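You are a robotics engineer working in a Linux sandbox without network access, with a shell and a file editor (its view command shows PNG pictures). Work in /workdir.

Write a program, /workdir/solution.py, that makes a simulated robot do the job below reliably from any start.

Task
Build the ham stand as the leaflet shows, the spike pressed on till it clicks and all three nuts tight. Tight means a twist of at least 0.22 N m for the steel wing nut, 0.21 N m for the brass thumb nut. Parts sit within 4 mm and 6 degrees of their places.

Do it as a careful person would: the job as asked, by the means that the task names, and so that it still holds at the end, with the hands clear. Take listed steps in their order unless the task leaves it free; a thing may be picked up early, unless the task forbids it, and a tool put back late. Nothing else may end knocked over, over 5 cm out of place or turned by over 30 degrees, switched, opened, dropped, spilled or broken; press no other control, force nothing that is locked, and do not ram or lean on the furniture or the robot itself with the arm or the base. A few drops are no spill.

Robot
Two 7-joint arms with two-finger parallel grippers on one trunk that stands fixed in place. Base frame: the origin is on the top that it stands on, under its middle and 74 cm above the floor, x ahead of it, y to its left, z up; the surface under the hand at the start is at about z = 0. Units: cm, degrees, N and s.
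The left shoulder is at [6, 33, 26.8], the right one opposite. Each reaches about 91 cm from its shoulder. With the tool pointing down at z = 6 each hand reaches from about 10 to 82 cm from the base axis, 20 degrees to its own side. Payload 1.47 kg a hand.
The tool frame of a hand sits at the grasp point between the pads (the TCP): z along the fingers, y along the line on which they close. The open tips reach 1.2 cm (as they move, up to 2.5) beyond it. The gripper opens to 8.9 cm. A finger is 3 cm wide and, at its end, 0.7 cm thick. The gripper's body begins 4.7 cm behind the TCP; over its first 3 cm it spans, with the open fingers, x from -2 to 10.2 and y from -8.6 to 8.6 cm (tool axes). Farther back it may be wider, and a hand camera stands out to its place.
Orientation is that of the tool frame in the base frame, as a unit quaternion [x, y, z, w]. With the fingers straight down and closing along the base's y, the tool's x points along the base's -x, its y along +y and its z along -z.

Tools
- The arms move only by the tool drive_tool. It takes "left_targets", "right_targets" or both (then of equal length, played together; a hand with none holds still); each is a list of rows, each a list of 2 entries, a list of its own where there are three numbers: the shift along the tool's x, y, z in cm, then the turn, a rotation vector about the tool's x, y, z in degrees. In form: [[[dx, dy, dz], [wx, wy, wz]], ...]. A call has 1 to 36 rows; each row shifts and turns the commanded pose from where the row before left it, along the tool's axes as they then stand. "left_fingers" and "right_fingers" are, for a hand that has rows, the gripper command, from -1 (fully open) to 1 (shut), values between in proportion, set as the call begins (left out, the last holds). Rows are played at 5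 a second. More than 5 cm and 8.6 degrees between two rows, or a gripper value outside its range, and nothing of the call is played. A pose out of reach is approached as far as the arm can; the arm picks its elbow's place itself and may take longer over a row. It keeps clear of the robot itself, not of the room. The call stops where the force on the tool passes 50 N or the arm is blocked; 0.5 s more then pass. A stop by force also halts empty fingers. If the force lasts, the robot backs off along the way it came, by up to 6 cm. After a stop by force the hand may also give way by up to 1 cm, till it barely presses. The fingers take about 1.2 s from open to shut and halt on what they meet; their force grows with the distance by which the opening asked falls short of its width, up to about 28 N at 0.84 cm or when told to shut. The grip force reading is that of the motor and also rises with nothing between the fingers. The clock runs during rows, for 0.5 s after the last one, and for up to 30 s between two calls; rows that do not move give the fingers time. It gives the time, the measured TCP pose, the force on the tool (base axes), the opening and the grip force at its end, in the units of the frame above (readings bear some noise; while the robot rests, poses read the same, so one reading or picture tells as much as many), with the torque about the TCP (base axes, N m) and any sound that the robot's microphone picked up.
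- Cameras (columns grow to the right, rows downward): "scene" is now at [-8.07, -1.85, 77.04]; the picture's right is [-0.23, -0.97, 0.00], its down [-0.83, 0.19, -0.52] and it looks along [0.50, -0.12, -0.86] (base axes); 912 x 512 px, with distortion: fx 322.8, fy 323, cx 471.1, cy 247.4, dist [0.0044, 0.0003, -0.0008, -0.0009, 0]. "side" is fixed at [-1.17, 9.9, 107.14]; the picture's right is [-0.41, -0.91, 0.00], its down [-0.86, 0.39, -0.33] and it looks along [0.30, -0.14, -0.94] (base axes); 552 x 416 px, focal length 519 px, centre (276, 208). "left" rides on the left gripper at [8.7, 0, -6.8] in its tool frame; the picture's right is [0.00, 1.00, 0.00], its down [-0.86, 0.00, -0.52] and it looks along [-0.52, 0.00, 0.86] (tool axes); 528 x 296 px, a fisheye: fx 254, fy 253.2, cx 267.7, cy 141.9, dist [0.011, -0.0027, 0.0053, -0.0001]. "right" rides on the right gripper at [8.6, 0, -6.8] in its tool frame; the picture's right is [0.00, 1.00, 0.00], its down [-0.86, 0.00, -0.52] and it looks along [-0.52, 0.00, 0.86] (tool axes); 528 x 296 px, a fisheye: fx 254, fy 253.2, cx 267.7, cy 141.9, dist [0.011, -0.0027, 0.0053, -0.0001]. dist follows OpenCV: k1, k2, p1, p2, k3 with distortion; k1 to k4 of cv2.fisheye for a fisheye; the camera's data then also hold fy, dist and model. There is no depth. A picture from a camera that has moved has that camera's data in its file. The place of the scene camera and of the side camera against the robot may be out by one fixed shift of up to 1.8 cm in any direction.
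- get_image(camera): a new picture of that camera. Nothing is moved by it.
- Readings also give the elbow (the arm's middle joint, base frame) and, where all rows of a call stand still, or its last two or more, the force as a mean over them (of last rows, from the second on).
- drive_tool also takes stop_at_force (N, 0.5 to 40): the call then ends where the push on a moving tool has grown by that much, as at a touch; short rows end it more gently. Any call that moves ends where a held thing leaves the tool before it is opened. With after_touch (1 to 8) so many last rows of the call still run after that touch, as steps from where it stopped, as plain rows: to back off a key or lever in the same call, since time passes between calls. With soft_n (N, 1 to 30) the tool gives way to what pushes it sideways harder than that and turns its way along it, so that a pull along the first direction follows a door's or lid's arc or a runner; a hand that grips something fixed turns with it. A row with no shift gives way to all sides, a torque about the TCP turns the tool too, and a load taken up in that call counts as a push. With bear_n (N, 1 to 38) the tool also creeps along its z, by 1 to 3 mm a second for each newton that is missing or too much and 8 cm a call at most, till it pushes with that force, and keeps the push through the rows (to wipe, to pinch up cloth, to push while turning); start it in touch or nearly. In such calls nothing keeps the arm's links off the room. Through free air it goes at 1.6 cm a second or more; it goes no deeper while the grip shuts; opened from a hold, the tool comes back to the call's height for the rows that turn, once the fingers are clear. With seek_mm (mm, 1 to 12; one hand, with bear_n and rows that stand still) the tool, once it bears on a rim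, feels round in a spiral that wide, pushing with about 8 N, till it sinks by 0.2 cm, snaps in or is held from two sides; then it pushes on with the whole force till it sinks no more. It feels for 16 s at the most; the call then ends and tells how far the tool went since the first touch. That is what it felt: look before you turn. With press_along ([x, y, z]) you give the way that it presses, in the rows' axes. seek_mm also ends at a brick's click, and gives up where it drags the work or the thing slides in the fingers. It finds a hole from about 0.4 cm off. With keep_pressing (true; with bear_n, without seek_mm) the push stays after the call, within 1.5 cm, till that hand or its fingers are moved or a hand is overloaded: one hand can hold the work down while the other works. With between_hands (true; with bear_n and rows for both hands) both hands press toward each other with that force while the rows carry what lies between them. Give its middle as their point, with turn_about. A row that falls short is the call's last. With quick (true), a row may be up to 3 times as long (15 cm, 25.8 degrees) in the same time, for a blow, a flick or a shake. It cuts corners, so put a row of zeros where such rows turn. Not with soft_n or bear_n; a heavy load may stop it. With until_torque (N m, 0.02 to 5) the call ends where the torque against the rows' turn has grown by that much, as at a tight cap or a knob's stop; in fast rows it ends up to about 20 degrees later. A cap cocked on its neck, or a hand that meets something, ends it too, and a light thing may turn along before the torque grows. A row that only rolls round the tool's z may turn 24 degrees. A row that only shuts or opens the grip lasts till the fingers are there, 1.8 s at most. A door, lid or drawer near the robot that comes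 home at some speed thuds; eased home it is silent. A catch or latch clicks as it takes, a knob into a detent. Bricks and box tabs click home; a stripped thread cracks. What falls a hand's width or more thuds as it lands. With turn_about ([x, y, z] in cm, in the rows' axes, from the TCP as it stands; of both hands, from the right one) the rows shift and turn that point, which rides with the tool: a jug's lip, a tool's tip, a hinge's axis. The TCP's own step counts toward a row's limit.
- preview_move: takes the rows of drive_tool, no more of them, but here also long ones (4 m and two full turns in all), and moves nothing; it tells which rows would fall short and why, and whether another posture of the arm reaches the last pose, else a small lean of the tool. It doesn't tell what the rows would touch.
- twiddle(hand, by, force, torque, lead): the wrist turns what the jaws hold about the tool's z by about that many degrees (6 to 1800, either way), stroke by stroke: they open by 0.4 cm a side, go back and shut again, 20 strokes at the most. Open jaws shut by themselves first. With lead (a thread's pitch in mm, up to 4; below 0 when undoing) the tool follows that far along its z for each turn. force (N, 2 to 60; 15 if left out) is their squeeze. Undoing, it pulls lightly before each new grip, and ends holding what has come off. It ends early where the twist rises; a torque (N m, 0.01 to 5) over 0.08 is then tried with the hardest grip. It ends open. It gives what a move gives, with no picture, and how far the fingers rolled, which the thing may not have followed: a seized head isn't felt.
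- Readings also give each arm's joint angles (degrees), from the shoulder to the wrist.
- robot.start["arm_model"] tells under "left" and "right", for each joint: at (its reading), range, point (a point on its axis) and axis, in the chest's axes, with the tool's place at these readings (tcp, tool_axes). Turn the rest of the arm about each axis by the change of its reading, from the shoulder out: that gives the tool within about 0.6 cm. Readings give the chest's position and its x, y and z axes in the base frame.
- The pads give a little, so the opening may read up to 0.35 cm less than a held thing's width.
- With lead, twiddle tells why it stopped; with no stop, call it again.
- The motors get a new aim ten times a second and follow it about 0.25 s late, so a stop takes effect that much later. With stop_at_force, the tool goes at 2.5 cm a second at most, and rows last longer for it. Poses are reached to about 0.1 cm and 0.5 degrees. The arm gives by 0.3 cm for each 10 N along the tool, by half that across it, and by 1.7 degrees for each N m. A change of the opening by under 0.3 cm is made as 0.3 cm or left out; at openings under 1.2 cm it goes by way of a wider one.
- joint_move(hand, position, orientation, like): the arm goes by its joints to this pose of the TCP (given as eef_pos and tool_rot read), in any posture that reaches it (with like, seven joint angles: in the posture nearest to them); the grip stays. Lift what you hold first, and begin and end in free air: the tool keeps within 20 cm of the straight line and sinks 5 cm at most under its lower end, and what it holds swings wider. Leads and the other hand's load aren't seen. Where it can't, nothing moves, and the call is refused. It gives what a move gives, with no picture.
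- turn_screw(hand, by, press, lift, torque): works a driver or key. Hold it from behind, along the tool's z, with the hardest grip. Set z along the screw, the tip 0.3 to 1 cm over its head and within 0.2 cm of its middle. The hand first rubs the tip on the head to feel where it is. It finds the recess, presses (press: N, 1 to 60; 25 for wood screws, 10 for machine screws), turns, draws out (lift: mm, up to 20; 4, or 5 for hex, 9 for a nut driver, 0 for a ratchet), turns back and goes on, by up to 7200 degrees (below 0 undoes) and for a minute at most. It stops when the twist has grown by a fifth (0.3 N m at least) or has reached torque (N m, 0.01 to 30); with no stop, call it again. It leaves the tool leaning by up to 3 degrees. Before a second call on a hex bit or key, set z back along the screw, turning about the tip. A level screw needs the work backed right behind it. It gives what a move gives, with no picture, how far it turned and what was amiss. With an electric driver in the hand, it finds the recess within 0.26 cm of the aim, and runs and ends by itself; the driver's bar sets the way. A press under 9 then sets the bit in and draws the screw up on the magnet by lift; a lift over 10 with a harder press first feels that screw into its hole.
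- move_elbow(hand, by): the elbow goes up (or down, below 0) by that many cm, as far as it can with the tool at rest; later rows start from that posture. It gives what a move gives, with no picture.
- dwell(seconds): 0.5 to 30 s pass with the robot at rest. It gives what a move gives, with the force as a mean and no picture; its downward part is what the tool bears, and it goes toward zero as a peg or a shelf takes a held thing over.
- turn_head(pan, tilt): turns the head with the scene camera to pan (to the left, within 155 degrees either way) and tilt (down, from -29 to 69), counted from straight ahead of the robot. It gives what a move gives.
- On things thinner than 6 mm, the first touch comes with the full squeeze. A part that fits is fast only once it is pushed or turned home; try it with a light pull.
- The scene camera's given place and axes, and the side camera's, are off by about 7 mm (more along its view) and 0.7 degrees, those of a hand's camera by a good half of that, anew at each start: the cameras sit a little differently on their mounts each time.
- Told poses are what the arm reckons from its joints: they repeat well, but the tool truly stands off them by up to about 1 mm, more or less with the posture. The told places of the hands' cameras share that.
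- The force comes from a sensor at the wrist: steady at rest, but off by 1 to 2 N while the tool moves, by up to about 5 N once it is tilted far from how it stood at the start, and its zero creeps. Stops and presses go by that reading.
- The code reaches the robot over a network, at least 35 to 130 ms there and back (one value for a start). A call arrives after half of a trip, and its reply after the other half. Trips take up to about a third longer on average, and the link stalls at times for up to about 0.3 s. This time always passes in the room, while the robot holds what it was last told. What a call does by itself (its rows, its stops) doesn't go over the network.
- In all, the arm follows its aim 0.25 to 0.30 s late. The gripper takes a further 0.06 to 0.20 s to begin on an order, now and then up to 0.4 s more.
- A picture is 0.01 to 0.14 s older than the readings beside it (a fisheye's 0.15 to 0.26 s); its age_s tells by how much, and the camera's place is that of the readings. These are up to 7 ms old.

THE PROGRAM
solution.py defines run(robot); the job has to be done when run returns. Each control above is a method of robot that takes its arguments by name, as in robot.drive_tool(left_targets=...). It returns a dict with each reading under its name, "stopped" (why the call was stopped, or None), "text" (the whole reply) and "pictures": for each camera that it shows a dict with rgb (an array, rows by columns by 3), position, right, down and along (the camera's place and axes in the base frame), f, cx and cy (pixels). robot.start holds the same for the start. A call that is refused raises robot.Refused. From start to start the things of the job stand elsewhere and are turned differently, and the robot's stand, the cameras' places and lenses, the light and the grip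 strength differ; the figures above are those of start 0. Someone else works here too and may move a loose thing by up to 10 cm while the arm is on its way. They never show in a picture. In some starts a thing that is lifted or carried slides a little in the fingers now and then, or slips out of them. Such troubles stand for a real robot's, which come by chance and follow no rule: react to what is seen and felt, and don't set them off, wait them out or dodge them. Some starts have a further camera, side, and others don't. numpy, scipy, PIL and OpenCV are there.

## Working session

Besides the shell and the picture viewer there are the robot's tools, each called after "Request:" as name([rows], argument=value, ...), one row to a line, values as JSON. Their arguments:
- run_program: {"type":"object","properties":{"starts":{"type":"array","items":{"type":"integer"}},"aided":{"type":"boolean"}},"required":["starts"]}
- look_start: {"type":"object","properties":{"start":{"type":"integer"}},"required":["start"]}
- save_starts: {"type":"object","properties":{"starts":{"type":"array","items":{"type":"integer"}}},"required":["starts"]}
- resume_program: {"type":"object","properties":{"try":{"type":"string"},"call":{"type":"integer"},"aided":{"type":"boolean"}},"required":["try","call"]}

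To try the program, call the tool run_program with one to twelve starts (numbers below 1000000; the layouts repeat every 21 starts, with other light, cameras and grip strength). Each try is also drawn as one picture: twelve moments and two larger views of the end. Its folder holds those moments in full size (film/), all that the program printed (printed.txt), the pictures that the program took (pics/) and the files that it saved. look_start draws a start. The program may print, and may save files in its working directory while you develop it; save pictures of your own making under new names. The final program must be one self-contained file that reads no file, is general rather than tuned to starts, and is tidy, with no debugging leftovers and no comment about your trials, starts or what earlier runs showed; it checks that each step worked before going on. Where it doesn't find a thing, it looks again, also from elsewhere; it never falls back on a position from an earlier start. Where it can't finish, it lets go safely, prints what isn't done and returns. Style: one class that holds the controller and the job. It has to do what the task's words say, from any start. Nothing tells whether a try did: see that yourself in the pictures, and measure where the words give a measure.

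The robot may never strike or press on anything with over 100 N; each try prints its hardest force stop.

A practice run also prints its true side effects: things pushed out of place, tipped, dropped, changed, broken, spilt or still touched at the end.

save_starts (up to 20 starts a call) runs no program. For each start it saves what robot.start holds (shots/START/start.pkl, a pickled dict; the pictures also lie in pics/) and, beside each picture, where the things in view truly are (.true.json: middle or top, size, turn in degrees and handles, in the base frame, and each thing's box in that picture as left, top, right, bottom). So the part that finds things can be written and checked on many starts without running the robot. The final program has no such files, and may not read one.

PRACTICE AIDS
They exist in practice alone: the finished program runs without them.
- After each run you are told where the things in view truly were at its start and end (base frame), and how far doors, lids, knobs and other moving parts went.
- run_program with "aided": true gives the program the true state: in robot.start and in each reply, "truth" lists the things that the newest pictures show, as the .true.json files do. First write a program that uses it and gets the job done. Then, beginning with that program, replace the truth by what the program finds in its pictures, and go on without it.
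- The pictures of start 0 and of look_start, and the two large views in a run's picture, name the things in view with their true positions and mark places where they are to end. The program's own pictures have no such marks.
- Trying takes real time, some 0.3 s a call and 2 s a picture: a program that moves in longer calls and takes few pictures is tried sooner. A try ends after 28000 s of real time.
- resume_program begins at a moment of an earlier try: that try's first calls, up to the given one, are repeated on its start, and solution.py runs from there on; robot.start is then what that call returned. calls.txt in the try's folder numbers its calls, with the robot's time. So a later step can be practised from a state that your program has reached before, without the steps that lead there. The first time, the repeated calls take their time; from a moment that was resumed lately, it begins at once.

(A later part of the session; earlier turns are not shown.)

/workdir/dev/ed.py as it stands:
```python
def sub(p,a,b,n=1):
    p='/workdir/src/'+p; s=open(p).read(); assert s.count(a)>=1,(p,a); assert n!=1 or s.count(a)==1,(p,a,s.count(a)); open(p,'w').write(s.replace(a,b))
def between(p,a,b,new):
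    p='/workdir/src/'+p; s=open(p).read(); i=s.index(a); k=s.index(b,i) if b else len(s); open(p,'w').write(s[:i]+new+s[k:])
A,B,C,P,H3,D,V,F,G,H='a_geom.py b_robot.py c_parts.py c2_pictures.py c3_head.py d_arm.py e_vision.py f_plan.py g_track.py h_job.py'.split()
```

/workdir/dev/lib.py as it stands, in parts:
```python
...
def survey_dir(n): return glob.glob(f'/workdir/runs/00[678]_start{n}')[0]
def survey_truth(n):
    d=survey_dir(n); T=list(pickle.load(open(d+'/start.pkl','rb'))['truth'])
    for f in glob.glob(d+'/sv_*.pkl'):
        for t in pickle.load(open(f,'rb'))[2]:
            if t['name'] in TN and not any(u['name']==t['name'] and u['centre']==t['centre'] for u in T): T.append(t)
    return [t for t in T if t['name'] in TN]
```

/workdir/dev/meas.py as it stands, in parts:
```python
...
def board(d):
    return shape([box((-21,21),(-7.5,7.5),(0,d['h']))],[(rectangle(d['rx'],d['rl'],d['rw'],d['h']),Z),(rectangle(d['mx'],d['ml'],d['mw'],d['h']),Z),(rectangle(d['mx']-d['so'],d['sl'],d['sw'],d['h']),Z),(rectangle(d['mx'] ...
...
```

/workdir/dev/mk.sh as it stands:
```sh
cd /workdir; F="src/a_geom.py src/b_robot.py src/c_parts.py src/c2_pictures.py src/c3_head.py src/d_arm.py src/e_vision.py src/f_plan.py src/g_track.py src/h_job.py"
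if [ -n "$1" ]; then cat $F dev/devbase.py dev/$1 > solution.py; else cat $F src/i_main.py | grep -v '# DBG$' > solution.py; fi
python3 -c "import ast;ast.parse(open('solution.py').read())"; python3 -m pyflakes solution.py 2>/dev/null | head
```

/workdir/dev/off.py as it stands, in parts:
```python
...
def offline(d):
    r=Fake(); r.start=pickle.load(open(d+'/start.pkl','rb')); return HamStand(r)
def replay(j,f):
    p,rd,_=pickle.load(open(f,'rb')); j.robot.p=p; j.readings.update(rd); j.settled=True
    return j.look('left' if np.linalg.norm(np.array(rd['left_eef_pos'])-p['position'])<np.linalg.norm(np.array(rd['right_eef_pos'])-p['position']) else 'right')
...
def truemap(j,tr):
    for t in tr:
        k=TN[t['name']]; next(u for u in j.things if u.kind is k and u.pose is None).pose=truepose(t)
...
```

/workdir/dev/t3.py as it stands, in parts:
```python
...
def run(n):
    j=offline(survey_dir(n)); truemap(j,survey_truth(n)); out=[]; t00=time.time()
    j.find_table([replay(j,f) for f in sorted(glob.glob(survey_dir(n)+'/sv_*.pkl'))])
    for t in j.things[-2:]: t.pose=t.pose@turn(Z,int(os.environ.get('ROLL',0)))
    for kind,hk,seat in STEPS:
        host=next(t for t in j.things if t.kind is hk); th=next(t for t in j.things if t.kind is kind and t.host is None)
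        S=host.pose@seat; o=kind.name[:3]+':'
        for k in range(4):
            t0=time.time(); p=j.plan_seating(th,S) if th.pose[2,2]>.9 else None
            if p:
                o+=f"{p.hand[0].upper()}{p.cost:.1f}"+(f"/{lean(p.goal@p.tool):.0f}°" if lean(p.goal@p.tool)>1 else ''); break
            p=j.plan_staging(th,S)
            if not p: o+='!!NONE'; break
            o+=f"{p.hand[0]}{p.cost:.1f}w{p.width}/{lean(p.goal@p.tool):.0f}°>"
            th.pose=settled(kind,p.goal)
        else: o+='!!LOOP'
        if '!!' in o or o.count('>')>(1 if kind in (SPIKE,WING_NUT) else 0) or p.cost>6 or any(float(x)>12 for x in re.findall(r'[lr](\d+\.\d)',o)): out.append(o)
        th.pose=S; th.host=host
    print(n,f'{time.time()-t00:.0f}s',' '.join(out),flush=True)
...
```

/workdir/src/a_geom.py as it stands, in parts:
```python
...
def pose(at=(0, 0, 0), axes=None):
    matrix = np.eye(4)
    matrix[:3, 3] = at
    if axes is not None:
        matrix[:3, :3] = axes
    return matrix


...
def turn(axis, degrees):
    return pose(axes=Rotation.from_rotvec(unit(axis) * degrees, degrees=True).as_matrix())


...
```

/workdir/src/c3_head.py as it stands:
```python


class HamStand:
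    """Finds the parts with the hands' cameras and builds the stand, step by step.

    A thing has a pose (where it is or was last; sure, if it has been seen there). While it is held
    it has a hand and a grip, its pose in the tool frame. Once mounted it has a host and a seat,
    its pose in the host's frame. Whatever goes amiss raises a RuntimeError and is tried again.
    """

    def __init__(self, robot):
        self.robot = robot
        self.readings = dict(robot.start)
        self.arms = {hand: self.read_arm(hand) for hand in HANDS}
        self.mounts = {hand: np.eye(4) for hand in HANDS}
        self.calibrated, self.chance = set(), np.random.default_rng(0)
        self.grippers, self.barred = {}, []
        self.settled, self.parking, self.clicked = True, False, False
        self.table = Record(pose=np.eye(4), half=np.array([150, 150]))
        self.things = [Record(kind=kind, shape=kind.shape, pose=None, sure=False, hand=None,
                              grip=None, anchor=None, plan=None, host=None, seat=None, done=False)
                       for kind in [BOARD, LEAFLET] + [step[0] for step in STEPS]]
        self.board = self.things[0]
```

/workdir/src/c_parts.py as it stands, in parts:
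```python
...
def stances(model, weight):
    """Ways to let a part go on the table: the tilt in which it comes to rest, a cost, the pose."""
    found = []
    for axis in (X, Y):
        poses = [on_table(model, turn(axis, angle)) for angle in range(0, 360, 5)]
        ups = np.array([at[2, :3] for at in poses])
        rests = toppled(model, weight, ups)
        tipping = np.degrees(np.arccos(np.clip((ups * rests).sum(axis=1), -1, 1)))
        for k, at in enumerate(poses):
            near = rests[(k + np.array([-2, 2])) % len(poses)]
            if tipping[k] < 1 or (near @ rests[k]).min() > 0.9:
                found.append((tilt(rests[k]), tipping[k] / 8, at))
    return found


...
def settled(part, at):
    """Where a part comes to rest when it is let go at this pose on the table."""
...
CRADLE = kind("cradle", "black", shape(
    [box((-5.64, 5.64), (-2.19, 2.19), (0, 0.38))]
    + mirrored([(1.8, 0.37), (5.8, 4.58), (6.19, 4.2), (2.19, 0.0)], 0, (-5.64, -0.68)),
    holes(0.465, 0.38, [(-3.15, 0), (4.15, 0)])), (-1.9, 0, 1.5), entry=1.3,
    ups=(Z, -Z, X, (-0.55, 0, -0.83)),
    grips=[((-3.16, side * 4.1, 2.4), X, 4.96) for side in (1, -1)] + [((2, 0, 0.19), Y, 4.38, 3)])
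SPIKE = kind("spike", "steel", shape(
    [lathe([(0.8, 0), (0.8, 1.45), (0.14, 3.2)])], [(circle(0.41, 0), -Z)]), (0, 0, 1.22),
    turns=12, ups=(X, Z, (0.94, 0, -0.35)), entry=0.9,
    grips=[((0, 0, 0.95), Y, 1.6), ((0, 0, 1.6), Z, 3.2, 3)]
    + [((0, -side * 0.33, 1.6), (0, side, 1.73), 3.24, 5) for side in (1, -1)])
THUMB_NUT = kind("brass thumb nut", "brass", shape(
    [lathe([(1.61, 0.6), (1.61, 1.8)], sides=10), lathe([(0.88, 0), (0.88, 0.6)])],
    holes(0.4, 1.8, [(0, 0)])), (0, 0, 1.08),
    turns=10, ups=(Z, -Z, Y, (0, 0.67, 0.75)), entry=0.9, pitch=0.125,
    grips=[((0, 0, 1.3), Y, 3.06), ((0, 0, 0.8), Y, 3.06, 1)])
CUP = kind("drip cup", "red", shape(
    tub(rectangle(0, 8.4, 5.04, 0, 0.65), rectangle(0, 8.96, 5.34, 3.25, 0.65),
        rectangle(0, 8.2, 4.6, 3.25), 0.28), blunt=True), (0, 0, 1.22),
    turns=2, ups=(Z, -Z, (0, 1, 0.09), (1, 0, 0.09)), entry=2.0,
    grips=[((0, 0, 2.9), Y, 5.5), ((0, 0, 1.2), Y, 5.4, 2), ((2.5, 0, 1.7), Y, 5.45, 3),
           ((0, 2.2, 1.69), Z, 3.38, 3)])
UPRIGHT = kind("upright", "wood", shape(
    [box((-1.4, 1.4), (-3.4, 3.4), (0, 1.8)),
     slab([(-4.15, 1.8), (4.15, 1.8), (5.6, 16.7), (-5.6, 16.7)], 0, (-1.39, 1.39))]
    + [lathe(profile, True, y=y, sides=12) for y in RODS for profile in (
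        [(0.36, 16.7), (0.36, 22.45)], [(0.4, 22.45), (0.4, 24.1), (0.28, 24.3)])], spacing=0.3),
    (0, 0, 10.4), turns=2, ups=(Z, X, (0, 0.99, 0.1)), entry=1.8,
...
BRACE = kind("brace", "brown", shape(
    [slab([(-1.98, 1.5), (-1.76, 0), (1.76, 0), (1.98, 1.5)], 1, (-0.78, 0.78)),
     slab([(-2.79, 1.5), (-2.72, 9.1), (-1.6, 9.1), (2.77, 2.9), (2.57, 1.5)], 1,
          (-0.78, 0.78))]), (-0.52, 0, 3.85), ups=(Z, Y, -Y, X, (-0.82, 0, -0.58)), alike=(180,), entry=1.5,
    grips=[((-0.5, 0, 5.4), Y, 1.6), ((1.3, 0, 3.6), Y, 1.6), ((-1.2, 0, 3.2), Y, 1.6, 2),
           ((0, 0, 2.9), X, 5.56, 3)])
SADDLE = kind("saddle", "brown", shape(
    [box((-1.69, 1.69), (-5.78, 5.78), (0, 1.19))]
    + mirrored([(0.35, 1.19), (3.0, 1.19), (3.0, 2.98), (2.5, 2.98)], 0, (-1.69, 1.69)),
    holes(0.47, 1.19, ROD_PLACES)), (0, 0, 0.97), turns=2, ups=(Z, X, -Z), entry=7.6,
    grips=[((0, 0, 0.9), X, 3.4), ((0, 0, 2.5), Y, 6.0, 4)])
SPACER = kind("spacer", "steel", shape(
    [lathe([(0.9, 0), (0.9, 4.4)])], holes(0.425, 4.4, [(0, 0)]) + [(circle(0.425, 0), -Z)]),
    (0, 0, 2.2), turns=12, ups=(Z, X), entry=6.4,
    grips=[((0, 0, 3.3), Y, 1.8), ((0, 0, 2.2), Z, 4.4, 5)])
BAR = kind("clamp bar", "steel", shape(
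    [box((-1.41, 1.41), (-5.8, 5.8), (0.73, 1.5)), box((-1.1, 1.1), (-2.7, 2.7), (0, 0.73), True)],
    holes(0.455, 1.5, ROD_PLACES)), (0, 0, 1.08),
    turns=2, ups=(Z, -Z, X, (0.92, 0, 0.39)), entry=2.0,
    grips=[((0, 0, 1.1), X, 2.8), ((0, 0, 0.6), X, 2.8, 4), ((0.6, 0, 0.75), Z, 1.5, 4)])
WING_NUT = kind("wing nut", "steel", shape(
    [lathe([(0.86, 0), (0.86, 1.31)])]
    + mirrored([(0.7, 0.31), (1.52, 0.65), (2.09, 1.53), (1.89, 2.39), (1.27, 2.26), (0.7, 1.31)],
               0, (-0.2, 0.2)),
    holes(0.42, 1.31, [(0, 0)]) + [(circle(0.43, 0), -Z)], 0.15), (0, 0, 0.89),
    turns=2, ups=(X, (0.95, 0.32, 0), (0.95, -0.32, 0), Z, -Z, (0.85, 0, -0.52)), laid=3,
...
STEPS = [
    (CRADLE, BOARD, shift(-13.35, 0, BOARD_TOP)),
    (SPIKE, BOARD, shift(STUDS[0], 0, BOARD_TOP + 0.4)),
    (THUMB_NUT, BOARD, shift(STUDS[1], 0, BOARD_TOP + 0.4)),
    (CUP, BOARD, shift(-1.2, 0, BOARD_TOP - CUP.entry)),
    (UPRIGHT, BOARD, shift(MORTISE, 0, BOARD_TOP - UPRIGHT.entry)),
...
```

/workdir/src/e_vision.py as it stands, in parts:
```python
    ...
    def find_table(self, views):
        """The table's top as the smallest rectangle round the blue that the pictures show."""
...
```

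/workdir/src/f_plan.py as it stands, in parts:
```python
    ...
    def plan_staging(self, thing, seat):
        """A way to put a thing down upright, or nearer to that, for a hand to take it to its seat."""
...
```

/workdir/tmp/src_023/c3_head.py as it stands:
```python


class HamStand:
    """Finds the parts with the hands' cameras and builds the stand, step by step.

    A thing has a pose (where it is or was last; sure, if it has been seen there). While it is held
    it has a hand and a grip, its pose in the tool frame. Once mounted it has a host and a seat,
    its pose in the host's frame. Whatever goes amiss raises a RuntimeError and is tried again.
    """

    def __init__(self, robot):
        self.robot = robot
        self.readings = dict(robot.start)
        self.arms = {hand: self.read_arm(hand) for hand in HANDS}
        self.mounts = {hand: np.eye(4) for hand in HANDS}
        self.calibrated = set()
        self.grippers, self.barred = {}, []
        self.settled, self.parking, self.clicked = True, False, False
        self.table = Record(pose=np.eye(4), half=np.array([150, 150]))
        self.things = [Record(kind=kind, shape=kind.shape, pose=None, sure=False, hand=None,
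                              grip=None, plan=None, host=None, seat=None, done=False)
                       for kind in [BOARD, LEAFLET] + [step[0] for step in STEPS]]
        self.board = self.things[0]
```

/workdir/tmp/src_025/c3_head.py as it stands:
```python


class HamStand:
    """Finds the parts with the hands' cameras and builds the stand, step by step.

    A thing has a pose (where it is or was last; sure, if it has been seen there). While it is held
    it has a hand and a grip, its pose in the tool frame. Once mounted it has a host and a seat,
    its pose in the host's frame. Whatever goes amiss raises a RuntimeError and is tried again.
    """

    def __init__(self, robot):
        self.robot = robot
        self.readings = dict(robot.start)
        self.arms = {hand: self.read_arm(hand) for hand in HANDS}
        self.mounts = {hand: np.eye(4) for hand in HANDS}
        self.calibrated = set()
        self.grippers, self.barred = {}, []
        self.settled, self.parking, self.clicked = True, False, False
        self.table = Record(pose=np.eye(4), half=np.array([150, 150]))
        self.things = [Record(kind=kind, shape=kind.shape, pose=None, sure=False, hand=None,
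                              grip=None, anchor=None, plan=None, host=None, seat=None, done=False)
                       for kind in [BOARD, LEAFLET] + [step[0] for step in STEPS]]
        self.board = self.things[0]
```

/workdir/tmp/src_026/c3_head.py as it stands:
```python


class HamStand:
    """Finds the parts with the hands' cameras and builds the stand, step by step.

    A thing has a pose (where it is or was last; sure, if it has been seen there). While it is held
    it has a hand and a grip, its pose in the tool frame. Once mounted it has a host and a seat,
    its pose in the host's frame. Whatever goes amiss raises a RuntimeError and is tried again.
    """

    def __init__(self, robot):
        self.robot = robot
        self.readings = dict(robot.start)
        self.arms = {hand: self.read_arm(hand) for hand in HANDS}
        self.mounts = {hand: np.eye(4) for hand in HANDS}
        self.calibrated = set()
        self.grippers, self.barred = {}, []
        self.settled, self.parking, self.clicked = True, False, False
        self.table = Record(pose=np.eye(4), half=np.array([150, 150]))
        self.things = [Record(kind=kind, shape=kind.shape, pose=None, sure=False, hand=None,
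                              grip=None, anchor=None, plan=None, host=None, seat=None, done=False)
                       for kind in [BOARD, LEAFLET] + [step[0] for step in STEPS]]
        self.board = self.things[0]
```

```bash
cd /workdir/dev; nproc; cat par2.sh; cat off.py | head -50; cat > t27.py <<'E'
from off import *
def lean(T): return np.degrees(np.arccos(np.clip(-T[2,2],-1,1)))
n=int(sys.argv[1]); j=offline(survey_dir(n)); truemap(j,survey_truth(n))
j.find_table([replay(j,f) for f in sorted(glob.glob(survey_dir(n)+'/sv_*.pkl'))])
for st in WING_NUT.stances:
    if st[0]<5: print('up stance',np.round(st[0]),round(st[1],2),st[2][2,:3].round(2))
for th in j.things[-2:]:
  p0=th.pose
  for roll in (0,19,-19):
    th.pose=p0@turn(Z,roll); S=j.board.pose@STEPS[4][2]@STEPS[-1][2]
    o=f'roll {roll}: '
    for k in range(3):
        if th.pose[2,2]>.9: break
        p=j.plan_staging(th,S)
        if not p: o+='NONE'; break
        g=p.goal@p.tool
        o+=f"[{p.hand[0]} c{p.cost:.1f} w{p.width} pick lean {lean(p.pick):.0f} clos {p.pick[2,1]:.2f}; put lean {lean(g):.0f} clos {g[2,1]:.2f} up {p.goal[2,:3].round(2)}] "
        th.pose=settled(WING_NUT,p.goal)
    print(o)
  th.pose=p0
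E
bash mk.sh 2>/dev/null; cd ..; bash dev/mk.sh x1.py; cd dev; bash par2.sh t27.py 1 5
```

```text
2
# par2.sh script "args a" "args b"
export OMP_NUM_THREADS=1 OPENBLAS_NUM_THREADS=1; cd /workdir/dev; set -f
(python3 $1 $2 > ../tmp/a.txt 2>&1 & python3 $1 $3 > ../tmp/b.txt 2>&1; wait); cat ../tmp/a.txt ../tmp/b.txt
# offline harness: the class on recorded pictures
import sys,pickle,glob,time,os
def source(extra=()):
    return ''.join(open('/workdir/'+f).read() for f in ['src/a_geom.py','src/b_robot.py','src/c_parts.py','src/c2_pictures.py','src/c3_head.py','src/d_arm.py','src/e_vision.py','src/f_plan.py','src/g_track.py','src/h_job.py',*extra])
exec(source())
exec(open('/workdir/dev/lib.py').read().split('\n',2)[2])
class Fake:
    def get_image(s,camera): return {'pictures':{camera:s.p}}
def offline(d):
    r=Fake(); r.start=pickle.load(open(d+'/start.pkl','rb')); return HamStand(r)
def replay(j,f):
    p,rd,_=pickle.load(open(f,'rb')); j.robot.p=p; j.readings.update(rd); j.settled=True
    return j.look('left' if np.linalg.norm(np.array(rd['left_eef_pos'])-p['position'])<np.linalg.norm(np.array(rd['right_eef_pos'])-p['position']) else 'right')
def new(kind,at=None): return Record(kind=kind,shape=kind.shape,pose=at,hand=None,grip=None,host=None,seat=None)
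def err(kind,A,B):
    m=kind.shape.middle[None]; a=min(gap_between(A,B@s)[1] for s in kind.symmetries)
    if kind is SPIKE: a=np.degrees(np.arccos(np.clip(A[:3,2]@B[:3,2],-1,1)))
    return np.linalg.norm(carry(A,m)-carry(B,m)),a

def truemap(j,tr):
    for t in tr:
        k=TN[t['name']]; next(u for u in j.things if u.kind is k and u.pose is None).pose=truepose(t)
HamStand.debug=lambda s,*a: print('   #',*a) if os.environ.get('V') else None
up stance 0.0 0.0 [0. 0. 1.]
up stance 0.0 0.63 [0.   0.09 1.  ]
up stance 0.0 1.25 [0.   0.17 0.98]
up stance 0.0 1.88 [0.   0.26 0.97]
up stance 0.0 2.5 [0.   0.34 0.94]
up stance 0.0 3.12 [0.   0.42 0.91]
up stance 0.0 3.75 [0.   0.5  0.87]
up stance 0.0 4.37 [0.   0.57 0.82]
up stance 0.0 5.0 [0.   0.64 0.77]
up stance 0.0 5.62 [0.   0.71 0.71]
up stance 0.0 6.25 [0.   0.77 0.64]
up stance 0.0 6.88 [0.   0.82 0.57]
up stance 0.0 7.5 [0.   0.87 0.5 ]
up stance 0.0 8.12 [0.   0.91 0.42]
up stance 0.0 8.75 [0.   0.94 0.34]
up stance 0.0 9.37 [0.   0.97 0.26]
up stance 0.0 10.0 [0.   0.98 0.17]
up stance 0.0 10.63 [0.   1.   0.09]
up stance 0.0 11.25 [0. 1. 0.]
up stance 0.0 11.88 [ 0.    1.   -0.09]
up stance 0.0 12.5 [ 0.    0.98 -0.17]
up stance 0.0 13.12 [ 0.    0.97 -0.26]
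up stance 0.0 13.75 [ 0.    0.94 -0.34]
up stance 0.0 14.38 [ 0.    0.91 -0.42]
up stance 0.0 14.38 [ 0.   -0.91 -0.42]
up stance 0.0 13.75 [ 0.   -0.94 -0.34]
up stance 0.0 13.12 [ 0.   -0.97 -0.26]
up stance 0.0 12.5 [ 0.   -0.98 -0.17]
up stance 0.0 11.88 [ 0.   -1.   -0.09]
up stance 0.0 11.25 [ 0. -1. -0.]
up stance 0.0 10.63 [ 0.   -1.    0.09]
up stance 0.0 10.0 [ 0.   -0.98  0.17]
up stance 0.0 9.37 [ 0.   -0.97  0.26]
up stance 0.0 8.75 [ 0.   -0.94  0.34]
up stance 0.0 8.13 [ 0.   -0.91  0.42]
up stance 0.0 7.5 [ 0.   -0.87  0.5 ]
up stance 0.0 6.88 [ 0.   -0.82  0.57]
up stance 0.0 6.25 [ 0.   -0.77  0.64]
up stance 0.0 5.62 [ 0.   -0.71  0.71]
up stance 0.0 5.0 [ 0.   -0.64  0.77]
up stance 0.0 4.37 [ 0.   -0.57  0.82]
up stance 0.0 3.75 [ 0.   -0.5   0.87]
up stance 0.0 3.12 [ 0.   -0.42  0.91]
up stance 0.0 2.5 [ 0.   -0.34  0.94]
up stance 0.0 1.88 [ 0.   -0.26  0.97]
up stance 0.0 1.25 [ 0.   -0.17  0.98]
up stance 0.0 0.63 [ 0.   -0.09  1.  ]
up stance 0.0 0.0 [0. 0. 1.]
up stance 0.0 0.63 [-0.09  0.    1.  ]
up stance 0.0 1.25 [-0.17  0.    0.98]
up stance 0.0 1.88 [-0.26  0.    0.97]
up stance 0.0 2.5 [-0.34  0.    0.94]
up stance 0.0 3.12 [-0.42  0.    0.91]
up stance 0.0 3.75 [-0.5   0.    0.87]
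up stance 0.0 3.75 [0.5  0.   0.87]
up stance 0.0 3.12 [0.42 0.   0.91]
up stance 0.0 2.5 [0.34 0.   0.94]
up stance 0.0 1.88 [0.26 0.   0.97]
up stance 0.0 1.25 [0.17 0.   0.98]
up stance 0.0 0.63 [0.09 0.   1.  ]
roll 0: [r c12.5 w4.18 pick lean 0 clos 0.00; put lean 60 clos 0.00 up [0.5  0.   0.87]] 
roll 19: [r c19.8 w2.33 pick lean 46 clos 0.00; put lean 27 clos 0.17 up [0.   0.98 0.17]] 
roll -19: [r c19.5 w2.33 pick lean 46 clos -0.00; put lean 27 clos -0.17 up [0.   0.98 0.17]] 
roll 0: [r c12.8 w2.33 pick lean 30 clos 0.00; put lean 30 clos 0.00 up [-1.  0.  0.]] [r c10.6 w4.18 pick lean 10 clos 0.00; put lean 55 clos 0.00 up [-0.42  0.    0.91]] 
roll 19: [l c24.1 w2.33 pick lean 46 clos -0.00; put lean 27 clos -0.17 up [0.   0.98 0.17]] 
roll -19: [r c12.2 w2.33 pick lean 29 clos 0.00; put lean 10 clos 0.00 up [-1.  0.  0.]] [r c9.4 w4.18 pick lean 45 clos 0.00; put lean 25 clos 0.00 up [0.34 0.   0.94]] 
up stance 0.0 0.0 [0. 0. 1.]
up stance 0.0 0.63 [0.   0.09 1.  ]
up stance 0.0 1.25 [0.   0.17 0.98]
up stance 0.0 1.88 [0.   0.26 0.97]
up stance 0.0 2.5 [0.   0.34 0.94]
up stance 0.0 3.12 [0.   0.42 0.91]
up stance 0.0 3.75 [0.   0.5  0.87]
up stance 0.0 4.37 [0.   0.57 0.82]
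up stance 0.0 5.0 [0.   0.64 0.77]
up stance 0.0 5.62 [0.   0.71 0.71]
up stance 0.0 6.25 [0.   0.77 0.64]
up stance 0.0 6.88 [0.   0.82 0.57]
up stance 0.0 7.5 [0.   0.87 0.5 ]
up stance 0.0 8.12 [0.   0.91 0.42]
up stance 0.0 8.75 [0.   0.94 0.34]
up stance 0.0 9.37 [0.   0.97 0.26]
up stance 0.0 10.0 [0.   0.98 0.17]
up stance 0.0 10.63 [0.   1.   0.09]
up stance 0.0 11.25 [0. 1. 0.]
up stance 0.0 11.88 [ 0.    1.   -0.09]
up stance 0.0 12.5 [ 0.    0.98 -0.17]
up stance 0.0 13.12 [ 0.    0.97 -0.26]
up stance 0.0 13.75 [ 0.    0.94 -0.34]
up stance 0.0 14.38 [ 0.    0.91 -0.42]
up stance 0.0 14.38 [ 0.   -0.91 -0.42]
up stance 0.0 13.75 [ 0.   -0.94 -0.34]
up stance 0.0 13.12 [ 0.   -0.97 -0.26]
up stance 0.0 12.5 [ 0.   -0.98 -0.17]
up stance 0.0 11.88 [ 0.   -1.   -0.09]
up stance 0.0 11.25 [ 0. -1. -0.]
up stance 0.0 10.63 [ 0.   -1.    0.09]
up stance 0.0 10.0 [ 0.   -0.98  0.17]
up stance 0.0 9.37 [ 0.   -0.97  0.26]
up stance 0.0 8.75 [ 0.   -0.94  0.34]
up stance 0.0 8.13 [ 0.   -0.91  0.42]
up stance 0.0 7.5 [ 0.   -0.87  0.5 ]
up stance 0.0 6.88 [ 0.   -0.82  0.57]
up stance 0.0 6.25 [ 0.   -0.77  0.64]
up stance 0.0 5.62 [ 0.   -0.71  0.71]
up stance 0.0 5.0 [ 0.   -0.64  0.77]
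up stance 0.0 4.37 [ 0.   -0.57  0.82]
up stance 0.0 3.75 [ 0.   -0.5   0.87]
up stance 0.0 3.12 [ 0.   -0.42  0.91]
up stance 0.0 2.5 [ 0.   -0.34  0.94]
up stance 0.0 1.88 [ 0.   -0.26  0.97]
up stance 0.0 1.25 [ 0.   -0.17  0.98]
up stance 0.0 0.63 [ 0.   -0.09  1.  ]
up stance 0.0 0.0 [0. 0. 1.]
up stance 0.0 0.63 [-0.09  0.    1.  ]
up stance 0.0 1.25 [-0.17  0.    0.98]
up stance 0.0 1.88 [-0.26  0.    0.97]
up stance 0.0 2.5 [-0.34  0.    0.94]
up stance 0.0 3.12 [-0.42  0.    0.91]
up stance 0.0 3.75 [-0.5   0.    0.87]
up stance 0.0 3.75 [0.5  0.   0.87]
up stance 0.0 3.12 [0.42 0.   0.91]
up stance 0.0 2.5 [0.34 0.   0.94]
up stance 0.0 1.88 [0.26 0.   0.97]
up stance 0.0 1.25 [0.17 0.   0.98]
up stance 0.0 0.63 [0.09 0.   1.  ]
roll 0: [r c9.0 w4.18 pick lean 10 clos 0.00; put lean 55 clos 0.00 up [0.42 0.   0.91]] 
roll 19: [l c20.2 w2.33 pick lean 1 clos 0.00; put lean 70 clos 0.17 up [0.   0.98 0.17]] 
roll -19: [l c17.6 w2.33 pick lean 6 clos -0.00; put lean 67 clos -0.34 up [ 0.   -0.94  0.34]] 
roll 0: [r c16.7 w4.18 pick lean 5 clos 0.00; put lean 60 clos 0.00 up [0.42 0.   0.91]] 
roll 19: [r c7.6 w2.33 pick lean 34 clos -0.00; put lean 15 clos -0.00 up [-1.  0.  0.]] [r c10.3 w4.18 pick lean 10 clos 0.00; put lean 55 clos 0.00 up [0.42 0.   0.91]] 
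roll -19: [r c21.1 w2.33 pick lean 46 clos -0.00; put lean 27 clos -0.17 up [0.   0.98 0.17]] 
```

```bash
cd /workdir/dev; cat > t28.py <<'E'
from off import *
for k in (CRADLE,SPIKE,THUMB_NUT,CUP,UPRIGHT,BRACE,SADDLE,SPACER,BAR,WING_NUT):
    d={}
    for r,c,at in k.stances: d.setdefault(int(round(r/5)*5),[]).append(c*8)
    print(k.name,{r:(len(v),int(max(v))) for r,v in sorted(d.items())})
E
python3 t28.py
```

```text
cradle {0: (66, 99), 90: (8, 25), 145: (12, 56), 180: (34, 55)}
spike {0: (18, 19), 90: (52, 45), 110: (50, 59)}
brass thumb nut {0: (50, 60), 90: (18, 15), 180: (44, 55)}
drip cup {0: (46, 59), 85: (26, 27), 180: (40, 55)}
upright {0: (4, 5), 85: (50, 65), 90: (60, 74), 180: (4, 5)}
brace {0: (7, 20), 90: (78, 64), 125: (31, 80)}
saddle {0: (46, 69), 60: (2, 0), 90: (23, 35), 180: (43, 79)}
spacer {0: (10, 9), 90: (92, 55), 180: (10, 9)}
clamp bar {0: (44, 74), 65: (6, 6), 75: (2, 2), 90: (10, 8), 175: (2, 44), 180: (50, 75)}
wing nut {0: (60, 115), 90: (22, 34), 120: (14, 38), 180: (18, 40)}
```

```bash
cd /workdir/dev; python3 - <<'E'
from ed import *
sub(C,"if tipping[k] < 1 or (near @ rests[k]).min() > 0.9:","if tipping[k] < 1 or tipping[k] < 42 and (near @ rests[k]).min() > 0.9:")
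E
sed -i '/up stance/d; /^for st in WING/d' t27.py; bash par2.sh t27.py 1 5
```

```text
roll 0: [r c12.5 w4.18 pick lean 0 clos 0.00; put lean 60 clos 0.00 up [0.5  0.   0.87]] 
roll 19: [r c5.6 w2.33 pick lean 9 clos 0.00; put lean 10 clos 0.00 up [-1.  0.  0.]] [r c9.6 w4.18 pick lean 45 clos 0.00; put lean 25 clos 0.00 up [0.34 0.   0.94]] 
roll -19: [r c5.8 w2.33 pick lean 9 clos -0.00; put lean 10 clos -0.00 up [-1.  0.  0.]] [r c9.6 w4.18 pick lean 45 clos 0.00; put lean 25 clos 0.00 up [0.34 0.   0.94]] 
roll 0: [r c12.8 w2.33 pick lean 30 clos 0.00; put lean 30 clos 0.00 up [-1.  0.  0.]] [r c10.6 w4.18 pick lean 10 clos 0.00; put lean 55 clos 0.00 up [-0.42  0.    0.91]] 
roll 19: [r c14.3 w2.33 pick lean 26 clos 0.00; put lean 45 clos 0.00 up [-1.  0.  0.]] [r c10.1 w4.18 pick lean 10 clos 0.00; put lean 55 clos 0.00 up [0.42 0.   0.91]] 
roll -19: [r c12.2 w2.33 pick lean 29 clos 0.00; put lean 10 clos 0.00 up [-1.  0.  0.]] [r c9.4 w4.18 pick lean 45 clos 0.00; put lean 25 clos 0.00 up [0.34 0.   0.94]] 
roll 0: [r c9.0 w4.18 pick lean 10 clos 0.00; put lean 55 clos 0.00 up [0.42 0.   0.91]] 
roll 19: [l c5.5 w2.33 pick lean 9 clos -0.00; put lean 10 clos -0.00 up [-1.  0.  0.]] [l c7.4 w4.18 pick lean 10 clos 0.00; put lean 55 clos 0.00 up [0.42 0.   0.91]] 
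roll -19: [l c5.5 w2.33 pick lean 9 clos -0.00; put lean 10 clos -0.00 up [-1.  0.  0.]] [l c7.4 w4.18 pick lean 10 clos 0.00; put lean 55 clos 0.00 up [0.42 0.   0.91]] 
roll 0: [r c16.7 w4.18 pick lean 5 clos 0.00; put lean 60 clos 0.00 up [0.42 0.   0.91]] 
roll 19: [r c7.6 w2.33 pick lean 34 clos -0.00; put lean 15 clos -0.00 up [-1.  0.  0.]] [r c10.3 w4.18 pick lean 10 clos 0.00; put lean 55 clos 0.00 up [0.42 0.   0.91]] 
roll -19: [r c9.4 w2.33 pick lean 16 clos -0.00; put lean 35 clos -0.00 up [-1.  0.  0.]] [r c9.6 w4.18 pick lean 10 clos 0.00; put lean 55 clos 0.00 up [0.42 0.   0.91]] 
```

```bash
cd /workdir; cp -r src tmp/src_027; bash dev/mk.sh x3.py
```

```text
(no output)
```

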